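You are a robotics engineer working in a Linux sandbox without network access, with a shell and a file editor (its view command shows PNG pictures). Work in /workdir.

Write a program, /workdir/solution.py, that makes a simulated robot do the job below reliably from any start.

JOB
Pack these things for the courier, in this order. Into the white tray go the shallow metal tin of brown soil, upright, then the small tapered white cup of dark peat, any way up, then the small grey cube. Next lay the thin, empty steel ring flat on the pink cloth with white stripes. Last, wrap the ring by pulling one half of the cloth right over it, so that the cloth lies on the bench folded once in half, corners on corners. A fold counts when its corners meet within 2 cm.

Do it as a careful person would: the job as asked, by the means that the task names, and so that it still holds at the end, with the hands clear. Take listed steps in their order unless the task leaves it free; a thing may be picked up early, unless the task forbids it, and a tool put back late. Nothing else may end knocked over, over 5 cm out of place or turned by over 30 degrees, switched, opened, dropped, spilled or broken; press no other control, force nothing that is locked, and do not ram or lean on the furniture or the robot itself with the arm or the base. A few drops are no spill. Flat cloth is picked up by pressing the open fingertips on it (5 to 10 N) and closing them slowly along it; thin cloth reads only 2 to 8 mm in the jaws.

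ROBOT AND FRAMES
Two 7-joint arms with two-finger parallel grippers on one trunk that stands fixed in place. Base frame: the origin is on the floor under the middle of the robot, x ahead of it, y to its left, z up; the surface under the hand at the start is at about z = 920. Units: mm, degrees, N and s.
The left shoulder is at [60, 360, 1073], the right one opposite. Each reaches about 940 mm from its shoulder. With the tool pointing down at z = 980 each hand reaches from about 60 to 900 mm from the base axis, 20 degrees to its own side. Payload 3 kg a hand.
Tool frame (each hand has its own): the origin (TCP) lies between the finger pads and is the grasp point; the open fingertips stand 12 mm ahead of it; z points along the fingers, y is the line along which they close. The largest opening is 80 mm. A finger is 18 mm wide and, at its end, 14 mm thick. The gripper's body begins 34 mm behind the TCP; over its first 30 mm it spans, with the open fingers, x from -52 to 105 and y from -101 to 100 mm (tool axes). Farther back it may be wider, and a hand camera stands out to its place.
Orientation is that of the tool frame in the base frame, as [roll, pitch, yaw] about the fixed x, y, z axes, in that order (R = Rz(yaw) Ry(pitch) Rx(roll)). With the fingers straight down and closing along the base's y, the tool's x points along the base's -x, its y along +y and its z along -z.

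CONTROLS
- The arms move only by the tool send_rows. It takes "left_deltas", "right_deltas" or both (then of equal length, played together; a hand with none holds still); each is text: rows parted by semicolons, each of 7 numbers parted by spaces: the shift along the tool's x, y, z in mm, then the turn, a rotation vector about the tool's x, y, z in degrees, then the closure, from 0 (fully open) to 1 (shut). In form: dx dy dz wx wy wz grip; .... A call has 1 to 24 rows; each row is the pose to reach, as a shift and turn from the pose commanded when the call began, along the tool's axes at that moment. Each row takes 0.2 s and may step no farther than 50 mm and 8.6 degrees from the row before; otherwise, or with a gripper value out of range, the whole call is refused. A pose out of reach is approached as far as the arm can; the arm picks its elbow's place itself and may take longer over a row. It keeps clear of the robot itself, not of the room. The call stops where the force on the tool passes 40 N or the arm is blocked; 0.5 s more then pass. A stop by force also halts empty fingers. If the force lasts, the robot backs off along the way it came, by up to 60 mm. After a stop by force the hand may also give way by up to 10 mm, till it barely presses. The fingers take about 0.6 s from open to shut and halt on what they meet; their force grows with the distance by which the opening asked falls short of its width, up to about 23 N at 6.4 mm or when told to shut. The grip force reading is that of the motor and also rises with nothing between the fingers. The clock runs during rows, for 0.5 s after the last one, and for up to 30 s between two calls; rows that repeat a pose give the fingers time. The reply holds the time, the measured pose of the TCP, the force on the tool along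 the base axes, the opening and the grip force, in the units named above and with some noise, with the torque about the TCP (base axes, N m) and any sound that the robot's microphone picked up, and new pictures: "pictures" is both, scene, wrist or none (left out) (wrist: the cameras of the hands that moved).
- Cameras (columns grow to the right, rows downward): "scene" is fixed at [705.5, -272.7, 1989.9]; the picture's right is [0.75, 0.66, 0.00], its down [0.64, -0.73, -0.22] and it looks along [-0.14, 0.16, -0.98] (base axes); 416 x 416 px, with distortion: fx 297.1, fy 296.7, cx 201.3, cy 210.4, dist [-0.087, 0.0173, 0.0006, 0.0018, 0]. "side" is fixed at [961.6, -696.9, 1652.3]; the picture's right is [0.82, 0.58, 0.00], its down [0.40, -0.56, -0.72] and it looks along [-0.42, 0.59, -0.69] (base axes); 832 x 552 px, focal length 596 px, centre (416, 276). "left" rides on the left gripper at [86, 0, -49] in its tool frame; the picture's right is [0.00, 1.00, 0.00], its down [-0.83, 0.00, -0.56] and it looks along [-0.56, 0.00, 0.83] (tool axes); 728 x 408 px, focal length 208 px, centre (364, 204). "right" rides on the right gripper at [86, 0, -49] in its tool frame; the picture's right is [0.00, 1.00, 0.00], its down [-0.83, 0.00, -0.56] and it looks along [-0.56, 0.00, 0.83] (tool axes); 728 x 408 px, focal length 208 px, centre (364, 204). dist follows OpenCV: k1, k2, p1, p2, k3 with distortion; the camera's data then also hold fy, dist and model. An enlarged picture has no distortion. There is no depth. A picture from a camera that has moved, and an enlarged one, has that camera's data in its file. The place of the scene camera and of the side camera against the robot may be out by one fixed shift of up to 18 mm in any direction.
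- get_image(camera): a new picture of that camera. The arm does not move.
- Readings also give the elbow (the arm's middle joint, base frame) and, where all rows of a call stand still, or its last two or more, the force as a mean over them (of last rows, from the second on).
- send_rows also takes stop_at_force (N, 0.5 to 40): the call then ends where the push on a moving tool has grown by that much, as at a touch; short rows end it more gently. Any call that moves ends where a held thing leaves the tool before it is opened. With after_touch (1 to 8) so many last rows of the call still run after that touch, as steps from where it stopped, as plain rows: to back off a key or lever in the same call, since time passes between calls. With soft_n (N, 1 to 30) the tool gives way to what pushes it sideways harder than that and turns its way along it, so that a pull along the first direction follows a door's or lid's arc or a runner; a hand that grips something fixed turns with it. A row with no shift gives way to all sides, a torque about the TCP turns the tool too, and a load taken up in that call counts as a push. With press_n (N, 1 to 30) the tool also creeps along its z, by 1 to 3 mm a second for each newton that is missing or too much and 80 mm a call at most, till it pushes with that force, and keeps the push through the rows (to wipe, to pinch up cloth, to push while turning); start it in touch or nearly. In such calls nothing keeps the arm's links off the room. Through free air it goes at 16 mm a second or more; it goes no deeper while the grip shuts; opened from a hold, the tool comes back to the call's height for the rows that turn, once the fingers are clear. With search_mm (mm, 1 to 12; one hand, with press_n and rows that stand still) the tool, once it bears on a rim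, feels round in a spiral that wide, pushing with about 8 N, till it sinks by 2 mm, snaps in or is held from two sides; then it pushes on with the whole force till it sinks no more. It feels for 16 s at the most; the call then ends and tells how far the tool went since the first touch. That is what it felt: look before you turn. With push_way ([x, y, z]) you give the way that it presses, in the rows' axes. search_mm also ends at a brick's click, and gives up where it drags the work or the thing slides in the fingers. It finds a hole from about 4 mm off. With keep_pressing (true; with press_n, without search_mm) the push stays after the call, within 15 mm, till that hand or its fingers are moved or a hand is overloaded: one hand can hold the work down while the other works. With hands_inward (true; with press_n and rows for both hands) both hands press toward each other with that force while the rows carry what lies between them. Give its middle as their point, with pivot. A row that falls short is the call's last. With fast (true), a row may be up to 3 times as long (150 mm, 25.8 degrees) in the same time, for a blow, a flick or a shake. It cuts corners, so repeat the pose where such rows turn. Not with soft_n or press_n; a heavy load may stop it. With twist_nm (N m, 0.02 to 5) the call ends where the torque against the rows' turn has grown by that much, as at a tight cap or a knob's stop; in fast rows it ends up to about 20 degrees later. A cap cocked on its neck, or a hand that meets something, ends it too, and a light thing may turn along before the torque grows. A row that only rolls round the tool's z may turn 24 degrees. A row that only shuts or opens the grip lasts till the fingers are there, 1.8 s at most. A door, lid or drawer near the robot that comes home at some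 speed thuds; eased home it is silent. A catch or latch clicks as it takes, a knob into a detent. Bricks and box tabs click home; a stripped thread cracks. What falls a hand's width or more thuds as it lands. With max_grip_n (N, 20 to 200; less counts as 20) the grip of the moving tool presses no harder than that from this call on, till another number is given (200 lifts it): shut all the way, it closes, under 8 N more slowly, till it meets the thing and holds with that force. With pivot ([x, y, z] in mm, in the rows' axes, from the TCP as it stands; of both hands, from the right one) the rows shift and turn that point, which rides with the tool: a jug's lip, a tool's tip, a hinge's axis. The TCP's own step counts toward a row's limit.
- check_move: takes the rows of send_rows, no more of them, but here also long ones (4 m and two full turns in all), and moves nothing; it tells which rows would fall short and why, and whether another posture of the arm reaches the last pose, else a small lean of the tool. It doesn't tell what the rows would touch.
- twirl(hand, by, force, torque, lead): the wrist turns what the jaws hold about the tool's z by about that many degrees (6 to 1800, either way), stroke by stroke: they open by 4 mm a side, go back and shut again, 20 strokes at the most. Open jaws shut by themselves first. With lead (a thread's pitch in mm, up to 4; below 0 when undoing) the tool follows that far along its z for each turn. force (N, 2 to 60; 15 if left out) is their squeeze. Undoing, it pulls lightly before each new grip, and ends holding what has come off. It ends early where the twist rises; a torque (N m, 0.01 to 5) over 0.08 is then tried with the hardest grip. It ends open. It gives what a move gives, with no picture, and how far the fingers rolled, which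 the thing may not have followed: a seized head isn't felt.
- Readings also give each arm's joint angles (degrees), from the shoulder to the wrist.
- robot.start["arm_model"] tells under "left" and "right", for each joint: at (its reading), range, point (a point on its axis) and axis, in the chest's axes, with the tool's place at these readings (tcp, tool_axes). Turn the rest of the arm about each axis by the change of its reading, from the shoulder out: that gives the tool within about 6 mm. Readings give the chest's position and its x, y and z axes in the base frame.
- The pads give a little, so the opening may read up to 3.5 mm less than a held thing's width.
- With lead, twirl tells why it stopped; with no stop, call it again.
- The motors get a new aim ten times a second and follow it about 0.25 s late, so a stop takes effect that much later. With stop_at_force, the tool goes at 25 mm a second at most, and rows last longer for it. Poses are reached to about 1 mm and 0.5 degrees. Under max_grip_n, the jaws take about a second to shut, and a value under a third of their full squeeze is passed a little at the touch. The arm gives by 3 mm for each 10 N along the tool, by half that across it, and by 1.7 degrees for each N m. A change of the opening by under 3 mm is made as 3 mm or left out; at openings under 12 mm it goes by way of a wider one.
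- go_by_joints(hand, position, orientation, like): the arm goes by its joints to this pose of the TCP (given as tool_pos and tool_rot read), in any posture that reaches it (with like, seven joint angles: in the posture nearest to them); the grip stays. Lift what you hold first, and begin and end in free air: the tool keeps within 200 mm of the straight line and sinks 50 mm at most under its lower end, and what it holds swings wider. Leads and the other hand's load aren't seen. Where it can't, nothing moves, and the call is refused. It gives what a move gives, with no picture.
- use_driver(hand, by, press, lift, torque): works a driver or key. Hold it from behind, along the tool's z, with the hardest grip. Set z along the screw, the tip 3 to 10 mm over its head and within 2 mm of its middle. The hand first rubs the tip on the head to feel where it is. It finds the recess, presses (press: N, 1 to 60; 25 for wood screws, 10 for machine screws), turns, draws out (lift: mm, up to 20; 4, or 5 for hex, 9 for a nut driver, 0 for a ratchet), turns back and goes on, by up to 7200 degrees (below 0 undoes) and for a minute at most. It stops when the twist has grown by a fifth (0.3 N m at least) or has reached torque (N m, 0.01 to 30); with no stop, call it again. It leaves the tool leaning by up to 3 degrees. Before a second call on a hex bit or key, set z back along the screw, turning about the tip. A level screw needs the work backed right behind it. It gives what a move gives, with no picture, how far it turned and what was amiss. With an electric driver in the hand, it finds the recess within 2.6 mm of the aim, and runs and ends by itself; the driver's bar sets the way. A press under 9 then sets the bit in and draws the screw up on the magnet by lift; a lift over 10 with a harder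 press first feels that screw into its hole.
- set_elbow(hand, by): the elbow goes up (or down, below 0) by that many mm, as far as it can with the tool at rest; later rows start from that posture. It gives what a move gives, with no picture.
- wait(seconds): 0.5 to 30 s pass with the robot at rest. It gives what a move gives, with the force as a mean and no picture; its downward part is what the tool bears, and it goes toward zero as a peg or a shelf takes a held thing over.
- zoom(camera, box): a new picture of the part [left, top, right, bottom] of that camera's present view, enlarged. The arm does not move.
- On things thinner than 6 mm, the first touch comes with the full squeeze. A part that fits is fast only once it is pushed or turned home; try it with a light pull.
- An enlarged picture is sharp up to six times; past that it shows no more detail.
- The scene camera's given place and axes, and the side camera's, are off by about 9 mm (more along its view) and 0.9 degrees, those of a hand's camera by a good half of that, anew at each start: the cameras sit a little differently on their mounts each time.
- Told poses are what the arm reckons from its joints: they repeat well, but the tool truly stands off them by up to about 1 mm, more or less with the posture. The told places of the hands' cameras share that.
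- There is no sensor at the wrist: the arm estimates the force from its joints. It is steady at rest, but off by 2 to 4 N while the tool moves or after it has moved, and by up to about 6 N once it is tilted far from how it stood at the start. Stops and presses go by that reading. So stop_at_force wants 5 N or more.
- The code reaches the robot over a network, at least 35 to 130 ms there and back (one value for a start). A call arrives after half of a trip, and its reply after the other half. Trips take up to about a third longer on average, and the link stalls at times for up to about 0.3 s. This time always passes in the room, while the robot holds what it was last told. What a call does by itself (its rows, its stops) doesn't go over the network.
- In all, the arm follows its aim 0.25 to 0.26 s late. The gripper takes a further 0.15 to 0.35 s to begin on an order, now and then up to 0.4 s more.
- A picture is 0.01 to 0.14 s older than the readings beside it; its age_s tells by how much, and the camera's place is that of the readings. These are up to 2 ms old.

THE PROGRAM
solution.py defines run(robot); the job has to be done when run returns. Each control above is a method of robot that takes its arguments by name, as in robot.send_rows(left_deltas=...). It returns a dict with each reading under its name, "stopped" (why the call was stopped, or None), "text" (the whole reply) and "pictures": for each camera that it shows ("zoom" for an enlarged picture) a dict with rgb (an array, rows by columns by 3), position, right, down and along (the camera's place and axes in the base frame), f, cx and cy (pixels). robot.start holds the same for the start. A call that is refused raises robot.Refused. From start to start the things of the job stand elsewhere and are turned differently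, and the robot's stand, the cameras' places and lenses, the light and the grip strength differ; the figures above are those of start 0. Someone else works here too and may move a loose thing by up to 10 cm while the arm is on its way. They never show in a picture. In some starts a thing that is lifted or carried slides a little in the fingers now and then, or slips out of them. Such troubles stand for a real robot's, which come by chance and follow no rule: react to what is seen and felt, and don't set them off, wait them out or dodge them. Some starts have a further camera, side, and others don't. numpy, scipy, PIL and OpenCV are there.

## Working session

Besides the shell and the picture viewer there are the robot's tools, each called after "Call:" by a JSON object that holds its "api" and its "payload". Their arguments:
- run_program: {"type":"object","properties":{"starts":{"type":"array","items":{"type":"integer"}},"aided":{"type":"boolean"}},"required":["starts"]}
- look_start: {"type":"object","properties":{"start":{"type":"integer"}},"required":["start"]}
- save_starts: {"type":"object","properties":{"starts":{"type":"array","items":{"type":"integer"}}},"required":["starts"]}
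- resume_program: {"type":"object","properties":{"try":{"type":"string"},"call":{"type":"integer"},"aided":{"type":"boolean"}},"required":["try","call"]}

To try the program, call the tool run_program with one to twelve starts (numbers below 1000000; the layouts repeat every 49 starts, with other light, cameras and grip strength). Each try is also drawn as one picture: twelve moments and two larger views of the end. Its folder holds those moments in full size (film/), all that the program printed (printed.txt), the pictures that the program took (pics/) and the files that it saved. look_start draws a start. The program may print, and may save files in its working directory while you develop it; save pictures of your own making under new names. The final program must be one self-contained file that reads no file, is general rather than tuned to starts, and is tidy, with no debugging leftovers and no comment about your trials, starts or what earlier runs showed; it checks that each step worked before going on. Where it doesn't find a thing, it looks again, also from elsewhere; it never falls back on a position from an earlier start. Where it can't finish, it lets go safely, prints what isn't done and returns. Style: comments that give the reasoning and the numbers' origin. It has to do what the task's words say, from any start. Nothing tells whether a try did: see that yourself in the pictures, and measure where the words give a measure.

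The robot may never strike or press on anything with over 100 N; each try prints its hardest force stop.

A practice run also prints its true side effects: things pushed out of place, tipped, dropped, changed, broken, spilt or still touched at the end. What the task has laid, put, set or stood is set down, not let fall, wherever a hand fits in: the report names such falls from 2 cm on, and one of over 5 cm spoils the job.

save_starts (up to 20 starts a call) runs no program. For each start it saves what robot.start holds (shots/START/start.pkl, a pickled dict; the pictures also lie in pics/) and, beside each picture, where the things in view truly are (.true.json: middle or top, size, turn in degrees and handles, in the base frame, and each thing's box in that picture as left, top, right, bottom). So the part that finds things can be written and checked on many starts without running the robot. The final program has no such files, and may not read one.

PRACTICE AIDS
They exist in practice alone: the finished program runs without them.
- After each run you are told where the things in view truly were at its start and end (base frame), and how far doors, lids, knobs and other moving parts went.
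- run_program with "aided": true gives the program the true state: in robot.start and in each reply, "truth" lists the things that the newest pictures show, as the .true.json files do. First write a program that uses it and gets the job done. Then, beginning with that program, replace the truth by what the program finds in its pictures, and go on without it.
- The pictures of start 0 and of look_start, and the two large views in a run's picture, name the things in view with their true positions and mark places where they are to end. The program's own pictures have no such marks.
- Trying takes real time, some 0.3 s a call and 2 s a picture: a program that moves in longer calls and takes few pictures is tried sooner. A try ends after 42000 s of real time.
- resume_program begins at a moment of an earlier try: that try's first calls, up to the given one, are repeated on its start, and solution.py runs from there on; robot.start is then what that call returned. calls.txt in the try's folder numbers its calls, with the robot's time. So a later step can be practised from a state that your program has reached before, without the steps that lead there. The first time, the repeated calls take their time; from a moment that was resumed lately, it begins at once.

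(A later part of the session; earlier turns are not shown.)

View /workdir/view/a.png

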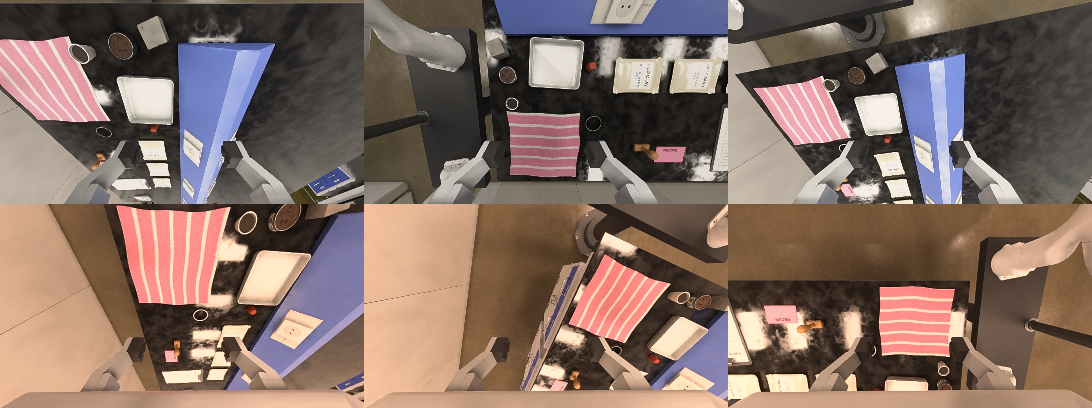

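```bash
cd /workdir/dev; ls; wc -l a_base.py b_see.py c_arm.py d_plan.py e_job.py; cat b_see.py
```

```text
__pycache__
a_base.py
b_see.py
build.py
c_arm.py
col.py
common.py
d_plan.py
e_job.py
ed.py
faults.json
final.py
fold1.py
fold_results_014.txt
fold_results_015.txt
fold_results_016.txt
fold_results_017.txt
fold_results_019.txt
frozen.txt
lib.py
p1.py
rail.py
rail2.py
rep.py
replay.py
sh.py
t_cast.py
t_cast0.py
t_cloth.py
t_cloth2.py
t_crop.py
t_crop2.py
t_cube.py
t_edge.py
t_edge2.py
t_end.py
t_end2.py
t_face.py
t_face2.py
t_face3.py
t_fin.py
t_fin2.py
t_fk.py
t_gap.py
t_hid.py
t_lean.py
t_lie.py
t_ly3.py
t_ly4.py
t_ly5.py
t_ly6.py
t_ly7.py
t_mask.py
t_mis.py
t_pk.py
t_plan.py
t_rail.py
t_rail2.py
t_rail3.py
t_re.py
t_see.py
t_shift.py
t_snap.py
t_stat.py
t_tray.py
t_tray2.py
t_wheel.py
t_wheel2.py
t_wheel3.py
variants.json
wrap.py
x_drop.py
x_fault.py
x_fold.py
x_rel.py
  268 a_base.py
  541 b_see.py
  194 c_arm.py
  313 d_plan.py
  557 e_job.py
 1873 total


# ---------------------------------------------------------------- pictures

class Camera:
    """What is learnt about one camera: its colour cast, and how it truly sits on its mount."""

    def __init__(self, rgb, shift, turn):
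        # Most of the room is black, grey or white, so near-neutral pixels show the cast.
        pixels = rgb.reshape(-1, 3)[::7].astype(float)
        high, low = pixels.max(1), pixels.min(1)
        neutral = pixels[(high > 20) & (high < 250) & (high - low < 0.25 * high)]
        self.cast = np.median(neutral / neutral.mean(1, keepdims=True), 0)
        self.mount = np.zeros(6)  # shift and turn against the told pose, in the camera's axes
        self.doubt = np.repeat([shift, turn], 3)  # how large these are likely to be


class View:
    """One picture, with the pixels marked that the robot's own parts don't hide."""

    def __init__(self, camera, picture, parts):
        self.camera = camera
        rgb = picture["rgb"]
        # A clipped pixel has lost its cast already.
        balanced = np.where(rgb.min(2, keepdims=True) > 250, 255, rgb / camera.cast)
        self.rgb = balanced.clip(0, 255).astype(np.uint8)
        # The told centre counts from the picture's corner, OpenCV from the first pixel's middle.
        self.lens = np.array([[picture["f"], 0, picture["cx"] - 0.5],
                              [0, picture["f"], picture["cy"] - 0.5], [0, 0, 1]])
        self.told = (np.array(picture["position"], float),
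                     np.array([picture["right"], picture["down"], picture["along"]], float).T)
        self.parts = parts
        self.mask()

    def frame(self, mount=None):
        """The camera's true place and axes."""
        mount = self.camera.mount if mount is None else mount
        place, told = self.told
        return place + told @ mount[:3], told @ Rotation.from_rotvec(mount[3:], degrees=True).as_matrix()

    def mask(self):
        place, frame = self.frame()
        hidden = np.zeros(self.rgb.shape[:2], np.uint8)
        for part in self.parts:
            q = (part - place) @ frame @ self.lens.T
            q = q[q[:, 2] > 10]
            if len(q) > 2 and norm(part.mean(0) - place) > 40:  # not the camera's own case
                cv2.fillConvexPoly(hidden, cv2.convexHull((q[:, :2] / q[:, 2:]).astype(np.int32)), 1)
        hidden[[0, -1]] = hidden[:, [0, -1]] = 1
        self.open = 1 - cv2.dilate(hidden, np.ones((7, 7), np.uint8))

    def sharpness(self, points):
        """Pixels to the millimetre, roughly, on a level face at these points."""
        way = self.frame()[0] - points
        return self.lens[0, 0] * np.sqrt(np.maximum(way[..., 2], 0) / norm(way) ** 3)

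    def weight(self, points):
        """How much the view counts there; beyond 1.5 pixels to the mm there is no more to gain."""
        return np.minimum(self.sharpness(points), 1.5) ** 2

    def plan(self, sheet):
        """The picture redrawn on the sheet, and which of the sheet's cells it shows."""
        place, frame = self.frame()
        warp = self.lens @ frame.T @ np.c_[sheet.cell * np.eye(3)[:, :2], sheet.origin - place]
        size, back = (sheet.count, sheet.count), cv2.WARP_INVERSE_MAP
        rgb = self.rgb
        crowding = self.sharpness(np.r_[sheet.middle, sheet.z]) * sheet.cell
        if crowding > 1.5:  # several pixels to a cell: thin rims would break up
            rgb = cv2.GaussianBlur(rgb, (0, 0), 0.4 * crowding)
        image = cv2.warpPerspective(rgb, warp, size, flags=back | cv2.INTER_CUBIC,
                                    borderMode=cv2.BORDER_REPLICATE)
        shown = cv2.warpPerspective(self.open, warp, size, flags=back | cv2.INTER_NEAREST) > 0
        cells = np.arange(sheet.count)
        return image, shown & (warp[2, 0] * cells + warp[2, 1] * cells[:, None] + warp[2, 2] > 0)


class Sheet:
    """A level square of cells at height z; columns run along x, rows along y."""

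    def __init__(self, middle, half, z, cell):
        self.middle, self.z, self.cell = np.array(middle[:2], float), z, cell
        self.count = 2 * int(half / cell) + 1
        self.origin = np.r_[self.middle - self.count // 2 * cell, z]

    def place(self, cells):
        """Places of cells that are given as (column, row)."""
        return self.origin[:2] + np.asarray(cells) * self.cell

    def cells(self, places):
        """The rows and the columns of the cells that are nearest to these places."""
        cells = ((places[..., :2] - self.origin[:2]) / self.cell).round().astype(int).clip(0, self.count - 1)
        return cells[..., 1], cells[..., 0]

    def points(self):
        """All the cells' places, with their height."""
        places = self.place(np.indices((self.count, self.count)).T)
        return np.dstack([places, np.full(places.shape[:2], self.z)])

    def places(self, mask):
        return self.place(np.argwhere(mask)[:, ::-1])

    def disc(self, width):
        cells = 2 * int(width / self.cell / 2) + 1
        return cv2.getStructuringElement(cv2.MORPH_ELLIPSE, (cells, cells))

    def grown(self, mask, by):
        return cv2.dilate(mask.astype(np.uint8), self.disc(2 * by)) > 0

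    def shrunk(self, mask, by):
        return ~self.grown(~mask, by)


def largest(mask):
    count, labels, stats, _ = cv2.connectedComponentsWithStats(mask.astype(np.uint8))
    return labels == 1 + stats[1:, cv2.CC_STAT_AREA].argmax() if count > 1 else mask


class Colours:
    """Colour classes of a balanced picture. They go by ratios, as the exposure varies widely.

    red and blue are the excesses over green, as shares of the red channel. The cloth's pink
    has 0.2 to 0.4 and about 0.1, the soil 0.14 to 0.24 and about -0.1, the peat under 0.12.
    """

    def __init__(self, image):
        r, g, b = image.astype(np.float32).transpose(2, 0, 1)
        red, blue = (r - g) / (r + 5), (b - g) / (r + 5)
        self.grey = (r + g + b) / 3
        self.pink = (red > 0.1) & (blue > 0.03) & (blue < 1.3 * red) & (r > 80)
        self.brown = (red > 0.115) & (red < 0.33) & (blue < -0.03) & (r > 35)
        self.blue = (b > 1.2 * r) & (b > 1.1 * g) & (b > 50)
        self.neutral = (abs(red) < 0.1) & (abs(blue + 0.01) < 0.1)
        self.warm = (r > 1.5 * b) & (red > 0.18) & (r > 90)  # wood and red rubber

    def inside(self, kind):
        """Where the picture has the colour of what lies within this kind's top outline."""
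        if kind is TIN or kind is LEANING_TIN:
            return self.brown
        if kind is CUP:
            return (self.grey < 135) & ~self.blue & ~self.warm
        if kind.upset:  # the tin's metal mirrors the room
            return ~self.pink & ~self.blue & ~self.brown & (self.grey > 60)
        if kind is RING:  # empty: it shows the bench or the cloth
            return ~self.brown & ~self.blue
        return self.neutral & (self.grey > (70 if kind is CUBE else 120))


def blur(image, sigma):
    return cv2.GaussianBlur(image, (0, 0), sigma)


def slopes(image):
    return cv2.Sobel(image, -1, 1, 0, scale=1 / 8), cv2.Sobel(image, -1, 0, 1, scale=1 / 8)


# ---------------------------------------------------------------- calibration

def cloth_edges(view, middle):
    """Edges on and round the cloth: their rays, their normals, and which are its outline."""
    sheet = Sheet(middle, 260, CLOTH_TOP, 1.0)
    image, shown = view.plan(sheet)
    pink = sheet.shrunk(Colours(image).pink & shown, 4)
    green = blur(image[..., 1].astype(np.float32), 1.6)  # tells pink from both white and black
    gx, gy = slopes(green)
    # Edges of at least 2.5 to 5 grey levels a millimetre; the weave has less.
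    edges = cv2.Canny((64 * gx).astype(np.int16), (64 * gy).astype(np.int16), 160, 320, L2gradient=True)
    edges = (edges > 0) & sheet.grown(pink, 15) & sheet.shrunk(shown, 4)
    if edges.sum() < 300 or not pink.any():
        return None
    normals = np.c_[gx[edges], gy[edges]]
    outer = cv2.erode(green, sheet.disc(11))[edges] < 0.6 * np.median(green[pink])
    place, frame = view.frame()
    points = np.c_[sheet.places(edges), np.full(len(normals), sheet.z)]
    return (points - place) @ frame, normals / norm(normals)[:, None], outer


def calibrate(views, middle):
    """Set the cameras' mounts so that the cloth's edges fall together in all views.

    Returns whether they do: over half of them then have a partner within 3 mm.
    """
    cameras = list({id(view.camera): view.camera for view in views}.values())
    seen = [(view, *edges) for view in views if (edges := cloth_edges(view, middle))]
    if len(seen) < 4:
        return False
    # One more unknown for each view: how far bright parts bloom into dark ones.
    doubt = np.concatenate([camera.doubt for camera in cameras] + [np.ones(len(seen))])
    x = np.zeros(len(doubt))

    def landing(view, rays, mount):
        place, frame = view.frame(mount)
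        way = rays @ frame.T
        return place[:2] + way[:, :2] * (CLOTH_TOP - place[2]) / way[:, 2:]

    for gate in (70, 50, 35, 25, 16, 10, 6, 4, 3, 3):
        sets = []
        for k, (view, rays, normals, outer) in enumerate(seen):
            if gate > 20:  # the stripes repeat every 60 mm: leave them out till the fit is near
                rays, normals = rays[outer], normals[outer]
            first, bloom = 6 * cameras.index(view.camera), 6 * len(cameras) + k
            mount = x[first:first + 6]
            points = landing(view, rays, mount)
            rates = np.zeros((len(points), 2, len(x)))
            for i, step in enumerate(np.eye(6) * 0.01):
                rates[..., first + i] = (landing(view, rays, mount + step) - points) / 0.01
            rates[..., bloom] = normals
            points += x[bloom] * normals
            sets.append((points, normals, rates, cKDTree(np.c_[points, 2 * gate * normals])))
        matrix, pull, shares = np.diag(doubt ** -2.0), -x / doubt ** 2, []
        for (pa, na, ra, ta), (pb, nb, rb, tb) in itertools.permutations(sets, 2):
            far, b = tb.query(ta.data[::6], distance_upper_bound=gate)
            a, b = 6 * np.flatnonzero(np.isfinite(far)), b[np.isfinite(far)]
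            normals = (na[a] + nb[b]) / 2
            misses = ((pa[a] - pb[b]) * normals).sum(1)
            rates = np.einsum("ij,ijk->ik", normals, ra[a] - rb[b])
            weights = 1 / (gate ** 2 + 9 * misses ** 2)
            matrix += rates.T @ (rates * weights[:, None])
            pull -= rates.T @ (misses * weights)
            shares.append(6 * len(a) / max(1, min(len(pa), len(pb))))
        x += np.linalg.solve(matrix, pull)
    log("calibrated", np.mean(shares), x)
    if np.mean(shares) < 0.5:
        return False
    for i, camera in enumerate(cameras):
        camera.mount = x[6 * i:6 * i + 6]
    for view in views:
        view.mask()
    return True


# ---------------------------------------------------------------- finding things

def edge_field(grey, cell):
    """Edge directions as (cos, sin) of the doubled angle, of length near 1 on any clear edge.

    Doubling makes both flanks of a thin rim count alike, on a dark bench as in a glare.
    """
    gx, gy = slopes(blur(np.log(grey + 25), 0.7))
    size = np.hypot(gx, gy) + 1e-6
    width = max(0.7, 1.3 / cell)
    field = blur(np.dstack([(gx * gx - gy * gy) / size, 2 * gx * gy / size]), width)
    peak = cv2.dilate(blur(size, width), np.ones((2 * int(2 * width) + 1,) * 2, np.uint8))
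    return field / (peak + 0.012 * cell)[..., None]  # 1.2 % a millimetre is grain, not an edge


def match(kind, views, middle, reach, cell, yaws, foot):
    """How well the kind's top fits at each place within reach: sheet, scores and best yaws."""
    margin = int(np.hypot(*kind.half) / cell) + 3
    sheet = Sheet(middle, reach + margin * cell, foot + kind.height, cell)
    weights = [view.weight(np.r_[sheet.middle, sheet.z]) for view in views]
    if reach > 200:  # no view is the best all over the bench
        weights = np.ones(len(views))
    sums = np.zeros((sheet.count, sheet.count, 4), np.float32)
    for view, weight in zip(views, weights):
        image, shown = view.plan(sheet)
        if shown.any():
            colours = Colours(image)
            shown &= ~sheet.shrunk(colours.blue, 3 + cell)  # the rail hides what is behind it
            layers = [edge_field(colours.grey, cell), colours.inside(kind), shown]
            sums += np.float32(weight) * shown[..., None] * np.dstack(layers)
    means = sums / (sums[..., 3:] + np.float32(0.05 * max(weights) + 1e-9))
    size = 2 * margin + 1
    cells = (np.indices((size, size)).T - margin) * cell
    scores = []
    for yaw in yaws:
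        model = Thing(kind, np.zeros(2), yaw)
        points, normals = model.outline(kind.rim, cell / 2)
        line = np.zeros((2, size, size), np.float32)
        column, row = np.round(points / cell + margin).astype(int).T
        for layer, values in zip(line, heading(2 * normals).T):
            np.add.at(layer, (row, column), values / len(points))
        core = (model.beside(cells) < -8).astype(np.float32)
        *edges, coloured, shown = (cv2.matchTemplate(means[..., i].copy(), kernel, cv2.TM_CCORR)
                                   for i, kernel in enumerate([*line, core / core.sum(), core / core.sum()]))
        # Most of what shows of the inside has to be of the right colour; half of a tray may be filled.
        colour = coloured / np.maximum(shown, 0.4) / (0.5 if kind is TRAY else 0.7)
        scores.append(sum(edges) * np.minimum(colour, 1))
    origin = sheet.place([margin, margin])
    return origin, np.max(scores, 0), np.asarray(yaws)[np.argmax(scores, 0)]


def match_lying(kind, views, sheet, tries):
    """How well a lying thing fits at each [x, y, yaw, slope]. Its outline differs from view to view."""
    (length, radius), taper = kind.half, kind.taper
    # The arcs of its two ends, its two sides and then its back: x is along its axis, z toward the camera.
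    arc, x = heading(np.linspace(20, 160, 8)), np.linspace(-length, length, 6)[1:-1]
    points = np.vstack([np.c_[np.full(8, end), (radius + taper * end) * arc] for end in (-length, length)]
                       + [np.c_[x, side * (radius + taper * x), 0 * x] for side in (-1, 1)])
    tangents = np.vstack([np.c_[np.zeros(8), -arc[:, 1], arc[:, 0]]] * 2
                         + [np.tile([1, side * taper, 0], (4, 1)) for side in (-1, 1)])
    back = np.vstack([np.c_[np.full(4, end / 2), radius * arc[2:6]] for end in (-length, length)])
    if kind is LEANING_TIN:  # its soil shows from above, and tells more
        back = np.c_[np.full(8, length), radius / 2 * heading(np.arange(0, 360, 45))]
    middles = np.c_[tries[:, :2], np.full(len(tries), sheet.z)]
    level, up = heading(tries[:, 3]).T
    along = np.c_[level[:, None] * heading(tries[:, 2]), up]
    edges, coloured, weights = 0, 0, 0.1
    for view in sorted(views, key=lambda view: -view.weight(middles).mean())[:5]:
        image, shown = view.plan(sheet)
        colours, eye, weight = Colours(image), view.frame()[0], view.weight(middles)
        aside = np.cross(eye - middles, along)
        aside /= norm(aside)[:, None]
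        frames = np.stack([along, aside, np.cross(along, aside)], 1)
        rays = [middles[:, None] - eye + part @ frames for part in (points, points + tangents, back)]
        first, second, third = (eye[:2] + ray[..., :2] * (sheet.z - eye[2]) / ray[..., 2:] for ray in rays)
        field = (edge_field(colours.grey, sheet.cell) * shown[..., None])[sheet.cells(first)]
        edges += weight * (field * heading(2 * bearing(second - first) + 180)).sum(-1).mean(1)
        coloured += weight * (colours.inside(kind) & shown)[sheet.cells(third)].mean(1)
        weights += weight * shown[sheet.cells(first)].mean(1)
    # A plain edge has one flank where a bright rim has two; 1.15 puts their scores on one scale.
    return 1.15 * edges / weights * np.minimum(coloured / weights / 0.8, 1)


def soil_ahead(tin, view):
    """The lying tin, turned so that its x is the open end, by the colour of the end that faces the camera."""
    yaw = tin.yaw + 180 * ((view.frame()[0][:2] - tin.xy) @ heading(tin.yaw) < 0)
    # The upper half of that end: the lower one may be hidden by what the tin has rolled against.
    face = Sheet(tin.xy + tin.kind.half[0] * heading(yaw), 4, tin.foot + 0.75 * tin.kind.height, 1.0)
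    r, g, b = view.plan(face)[0].mean((0, 1))
    log("    face", r, g, b, min(r - g, g - b) / (r + 5))
    # In soil each channel is 6 to 15 % over the next; the metal base mirrors grey, pink or blue.
    return replace(tin, yaw=yaw + 180 * (min(r - g, g - b) < 0.025 * (r + 5)))


def spot_lying(kind, views, middle, reach, others):
    """The best match for a lying thing: all places and turns are tried, then the best more finely."""
    span = np.arange(-reach, reach + 1, 5)
    tries = grid(middle[0] + span, middle[1] + span, np.arange(0, kind.period, 15), kind.slopes)
    for other in others:
        tries = tries[other.gap(np.c_[tries[:, :2], np.full(len(tries), BENCH)]) > 8]
        if kind is LEANING_TIN and other.kind is TRAY:  # the rim then lies 15 to 28 mm behind its middle
            tries = tries[abs(other.beside(tries[:, :2] - 21 * heading(tries[:, 2]))) < 8]
    if not len(tries):
        return Thing(kind, middle)
    for cell, kept, step in ((3.0, 100, 2.0), (1.5, 20, 1.0), (1.0, 1, 0.0)):
        scores = match_lying(kind, views, Sheet(middle, reach + 70, BENCH + 2 + kind.half[1], cell), tries)
        best = tries[np.argsort(-scores)[:kept]]
        tries = (best[:, None] + step * grid((-1, 0, 1), (-1, 0, 1), (-3, 0, 3), (-2, 0, 2))).reshape(-1, 4)
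    log("    slope", best[0, 3])
    return Thing(kind, best[0, :2], best[0, 2], score=scores.max())


def spot(kind, views, middle, reach, others, foot=BENCH):
    """The best match for a kind near a place and apart from the others: coarsely, then finely."""
    others = [other for other in others if other.kind != kind]
    if kind.lying:
        return spot_lying(kind, views, middle, reach, others)
    others = [other for other in others if TRAY not in (kind, other.kind)]
    cell = 3.0 if kind is TRAY else 2.0
    step = np.degrees(1.6 * cell / np.hypot(*kind.half))  # moves the corners by 1.6 cells
    origin, scores, yaws = match(kind, views, middle, reach, cell, np.arange(0, kind.period or 1, step), foot)
    places = origin + cell * np.indices(scores.shape).T
    for other in others:
        scores[other.beside(places) < kind.half[1] - 10] = 0
    peaks = np.argwhere((scores == cv2.dilate(scores, np.ones((11, 11), np.uint8))) & (scores > 0.5 * scores.max()))
    best = Thing(kind, np.array(middle[:2], float))
    for row, column in sorted(peaks, key=lambda peak: -scores[tuple(peak)])[:4]:
        near = yaws[row, column] + step * np.linspace(-1, 1, 9) if kind.period else [0.0]
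        corner, fine, fine_yaws = match(kind, views, places[row, column], 5, 0.7, near, foot)
        if fine.max() > best.score:
            top = np.argwhere(fine > 0.95 * fine.max()).mean(0)
            best = Thing(kind, corner + 0.7 * top[::-1], fine_yaws.flat[fine.argmax()], foot, float(fine.max()))
    return best


def agreed(views, sheet, test):
    """For each cell: in how many views it passes the test, and how many show it."""
    passed, seen = np.zeros((2, sheet.count, sheet.count), int)
    for view in views:
        image, shown = view.plan(sheet)
        passed += test(Colours(image)) & shown
        seen += shown
    return passed, seen


def cloth_patch(views, sheet):
    """The cells that the cloth covers, by the vote of the views, and the cells that they show."""
    votes = np.zeros((sheet.count, sheet.count))
    seen = np.zeros(votes.shape, bool)
    for view in views:
        image, shown = view.plan(sheet)
        colours = Colours(image)
        pink = sheet.grown(sheet.shrunk(colours.pink & shown, 4), 4)
        if pink.any():
            # The stripes, one of them along an edge, are about 12 mm wide; white that is over
            # 20 mm wide is a glare or the tray.
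            white = (colours.grey > 0.65 * np.median(colours.grey[pink])) & ~pink
            white &= ~sheet.grown(sheet.shrunk(white, 10), 12) & sheet.grown(pink, 15)
            votes += view.weight(sheet.points()) * shown * np.where(pink | white, 1, -1)
            seen |= shown
    patch = sheet.shrunk(sheet.grown(votes > 0, 3), 3)
    return largest(sheet.grown(sheet.shrunk(patch, 2), 2)), seen


def farthest(places, way):
    """The place that lies farthest along this way."""
    reach = places @ way / norm(way)
    return places[reach > reach.max() - 2].mean(0)


def pinkness(views, sheet):
    """For each cell: 1 where the views show pink, -1 where they show something else, 0 if unseen."""
    votes = total = 0
    for view in views:
        image, shown = view.plan(sheet)
        weight = view.weight(sheet.points()) * shown
        votes, total = votes + weight * np.where(Colours(image).pink, 1, -1), total + weight
    return (votes / (total + 0.02)).astype(np.float32)


def pink_body(views, sheet):
    """The cells that the views show pink, without specks, and with the stripes between them."""
    pink = sheet.grown(sheet.shrunk(pinkness(views, sheet) > 0, 3), 3)
    return largest(sheet.shrunk(sheet.grown(pink, 12), 12))


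def pink_corners(views, middle, half=340, cell=1.5):
    """The four corners of the cloth's pink, anticlockwise; None if no cloth is seen."""
    sheet = Sheet(middle, half, CLOTH_TOP, cell)
    places = sheet.places(pink_body(views, sheet))
    if len(places) * cell ** 2 < 130 * 130:  # more than a pink card
        return None
    yaw = cv2.minAreaRect(places.astype(np.float32))[2]
    return np.array([farthest(places, heading(yaw + 45 + 90 * i)) for i in range(4)])


def cloth_corner(views, near, outward):
    """The cloth's corner that points this way, within 40 mm of a place; None if it isn't seen."""
    sheet = Sheet(near, 80, CLOTH_TOP, 1.0)
    patch, seen = cloth_patch(views, sheet)
    if patch.any():
        corner = farthest(sheet.places(patch), outward)
        if norm(corner - near) < 40 and not (norm(sheet.places(~seen) - corner) < 6).any():
            return corner
    return None


def pink_reach(views, place, way, width):
    """How far the pink reaches beyond a place, along a strip of this width; None if there is none."""
    sheet = Sheet(place, 70, CLOTH_TOP, 1.0)
    beyond, aside = ((sheet.places(pink_body(views, sheet)) - place) @ spin(bearing(way))).T
    beyond = beyond[abs(aside) < width / 2]
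    return beyond[beyond > beyond.max() - 2].mean() if len(beyond) else None


class Cloth:
    """The cloth as it lay open: its corners, and its pink pattern, which no glare can add to."""
    SEARCH = 30  # half of the stripes' spacing

    def __init__(self, views, near):
        self.pink = pink_corners(views, near)
        if self.pink is None:
            raise Trouble("the cloth is not to be seen")
        self.sheet = sheet = Sheet(self.pink.mean(0), 330, CLOTH_TOP, 1.0)
        self.pattern = pinkness(views, sheet)
        # A white stripe may run along an edge. Its median width is taken, as a glare spoils parts of it.
        hem = sheet.places(cloth_patch(views, sheet)[0] & ~pink_body(views, sheet))
        self.corners = self.pink.copy()
        for ends in ([0, 1], [1, 2], [2, 3], [3, 0]):
            a, b = self.pink[ends]
            outward, along = ((hem - a) @ spin(bearing(b - a) - 90)).T
            counts = np.histogram(along[abs(outward) < 25], 10, (0, norm(b - a)))[0]
            self.corners[ends] += np.median(counts) / (norm(b - a) / 10) * heading(bearing(b - a) - 90)
        self.middle = self.corners.mean(0)
        self.side = norm(self.corners - np.roll(self.corners, 1, 0)).mean()

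    def bulge(self, views, place, outward):
        """The edges are wavy: how far the one that should pass through this place lies beyond it."""
        reach = pink_reach(views, place, outward, 18)  # the width of a finger
        hem = ((self.corners - self.pink) @ outward).max()
        return 0.0 if reach is None else np.clip(reach + hem, -12, 12)

    def shift(self, views, place, half=60):
        """How far the cloth round this place has moved since; None if that can't be told."""
        now = pinkness(views, Sheet(place, half, CLOTH_TOP, 1.0))
        size = len(now) + 2 * self.SEARCH
        then = cv2.getRectSubPix(self.pattern, (size, size), tuple(map(float, place - self.sheet.origin[:2])))
        scores = cv2.matchTemplate(then, now, cv2.TM_CCORR) / (abs(now).sum() + 1)
        best = self.SEARCH - np.argwhere(scores > scores.max() - 0.01)[:, ::-1]
        log("  cloth shift", place, scores.max(), best.mean(0), np.ptp(best, axis=0))
        # A score of 0.7 is 85 % of the cells alike. With an edge out of sight the peak is a long ridge.
        clear = scores.max() > 0.7 and np.ptp(best, axis=0).max() < 15 and abs(best).max() < self.SEARCH
        return best.mean(0) if clear else None


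def find_clutter(views, known):
    """Bags, bungs and the like (up to 30 mm high), and wooden things (the stamp: 80 mm)."""
    def patch(height, test):
        sheet = Sheet(AREA_MIDDLE, AREA_HALF, BENCH + height, 4.0)
        passed, seen = agreed(views, sheet, test)
        apart = np.all([near(sheet.points() - [0, 0, height]) > 25 for near in known], 0)
        # A glare lies elsewhere in each view, so only real things pass in nearly all of them.
        return sheet, sheet.grown(sheet.shrunk((passed >= 0.8 * seen) & (seen > 2) & apart, 4), 10)

    return [Clutter(*patch(10, lambda colours: colours.warm | (colours.grey > 160) & ~colours.pink), 30),
            Clutter(*patch(50, lambda colours: colours.warm), 80)]


def find_rail(views):
    """Fit the rail so that the rays along the border of its blue just graze it."""
    sheet = Sheet(AREA_MIDDLE + [200, 0], AREA_HALF + 300, BENCH + 20, 6.0)
    passed, seen = agreed(views, sheet, lambda colours: colours.blue | (colours.grey > 170))
    blue = agreed(views, sheet, lambda colours: colours.blue)[0]
    # The sockets on it are white. The fit starts from the blue patch that all views agree on.
    patch = largest(sheet.shrunk((passed == seen) & (blue >= 2), 6))
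    if patch.sum() * sheet.cell ** 2 < 100 * 100:
        return None
    places = sheet.places(patch)
    starts, ways = [], []
    for view in views:
        mask = largest(cv2.morphologyEx(Colours(view.rgb).blue.astype(np.uint8), cv2.MORPH_OPEN, np.ones((3, 3))))
        if mask.sum() > 2000:
            pixels = cv2.findContours(mask.astype(np.uint8), cv2.RETR_EXTERNAL, cv2.CHAIN_APPROX_NONE)[0][0][::3, 0]
            pixels = pixels[view.open[pixels[:, 1], pixels[:, 0]] > 0]
            place, frame = view.frame()
            ways.append(np.c_[pixels, np.ones(len(pixels))] @ np.linalg.inv(view.lens).T @ frame.T)
            starts.append(np.tile(place, (len(pixels), 1)))
    starts, ways = np.vstack(starts)[:, None], np.vstack(ways)[:, None]
    heights = BENCH + np.linspace(0, Rail.HEIGHT, 14)[:, None]
    rays = starts + ways * (heights - starts[..., 2:]) / ways[..., 2:]
    rays = rays[(ways[:, 0, 2] < 0) & (norm(rays[:, 0, :2]) < 1300)]

    def misses(x):
        return Rail(x[:2], x[2]).gap(rays).min(1).clip(-60, 60)

    def guess(yaw):
        along, across = ((places @ spin(yaw)).T)
        near_side = np.percentile(across, 1 if across.mean() > 0 else 99)
        return np.r_[spin(yaw) @ [np.percentile(along, 0.5), near_side + np.sign(across.mean()) * Rail.FOOT], yaw]

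    def best(tries, scale):
        x = min(tries, key=lambda x: np.minimum(abs(misses(x)), 25).sum())
        return least_squares(misses, x, loss="cauchy", f_scale=scale, x_scale=[1, 1, 0.2]).x

    x = best(map(guess, range(-90, 90, 4)), 10)
    # A socket or an arm may cut the patch short, so the end is sought all along the line.
    x = best((x + np.r_[along * heading(x[2]), 0] for along in range(-900, 301, 15)), 10)
    x = best([x], 2)
    return Rail(x[:2], x[2])
```

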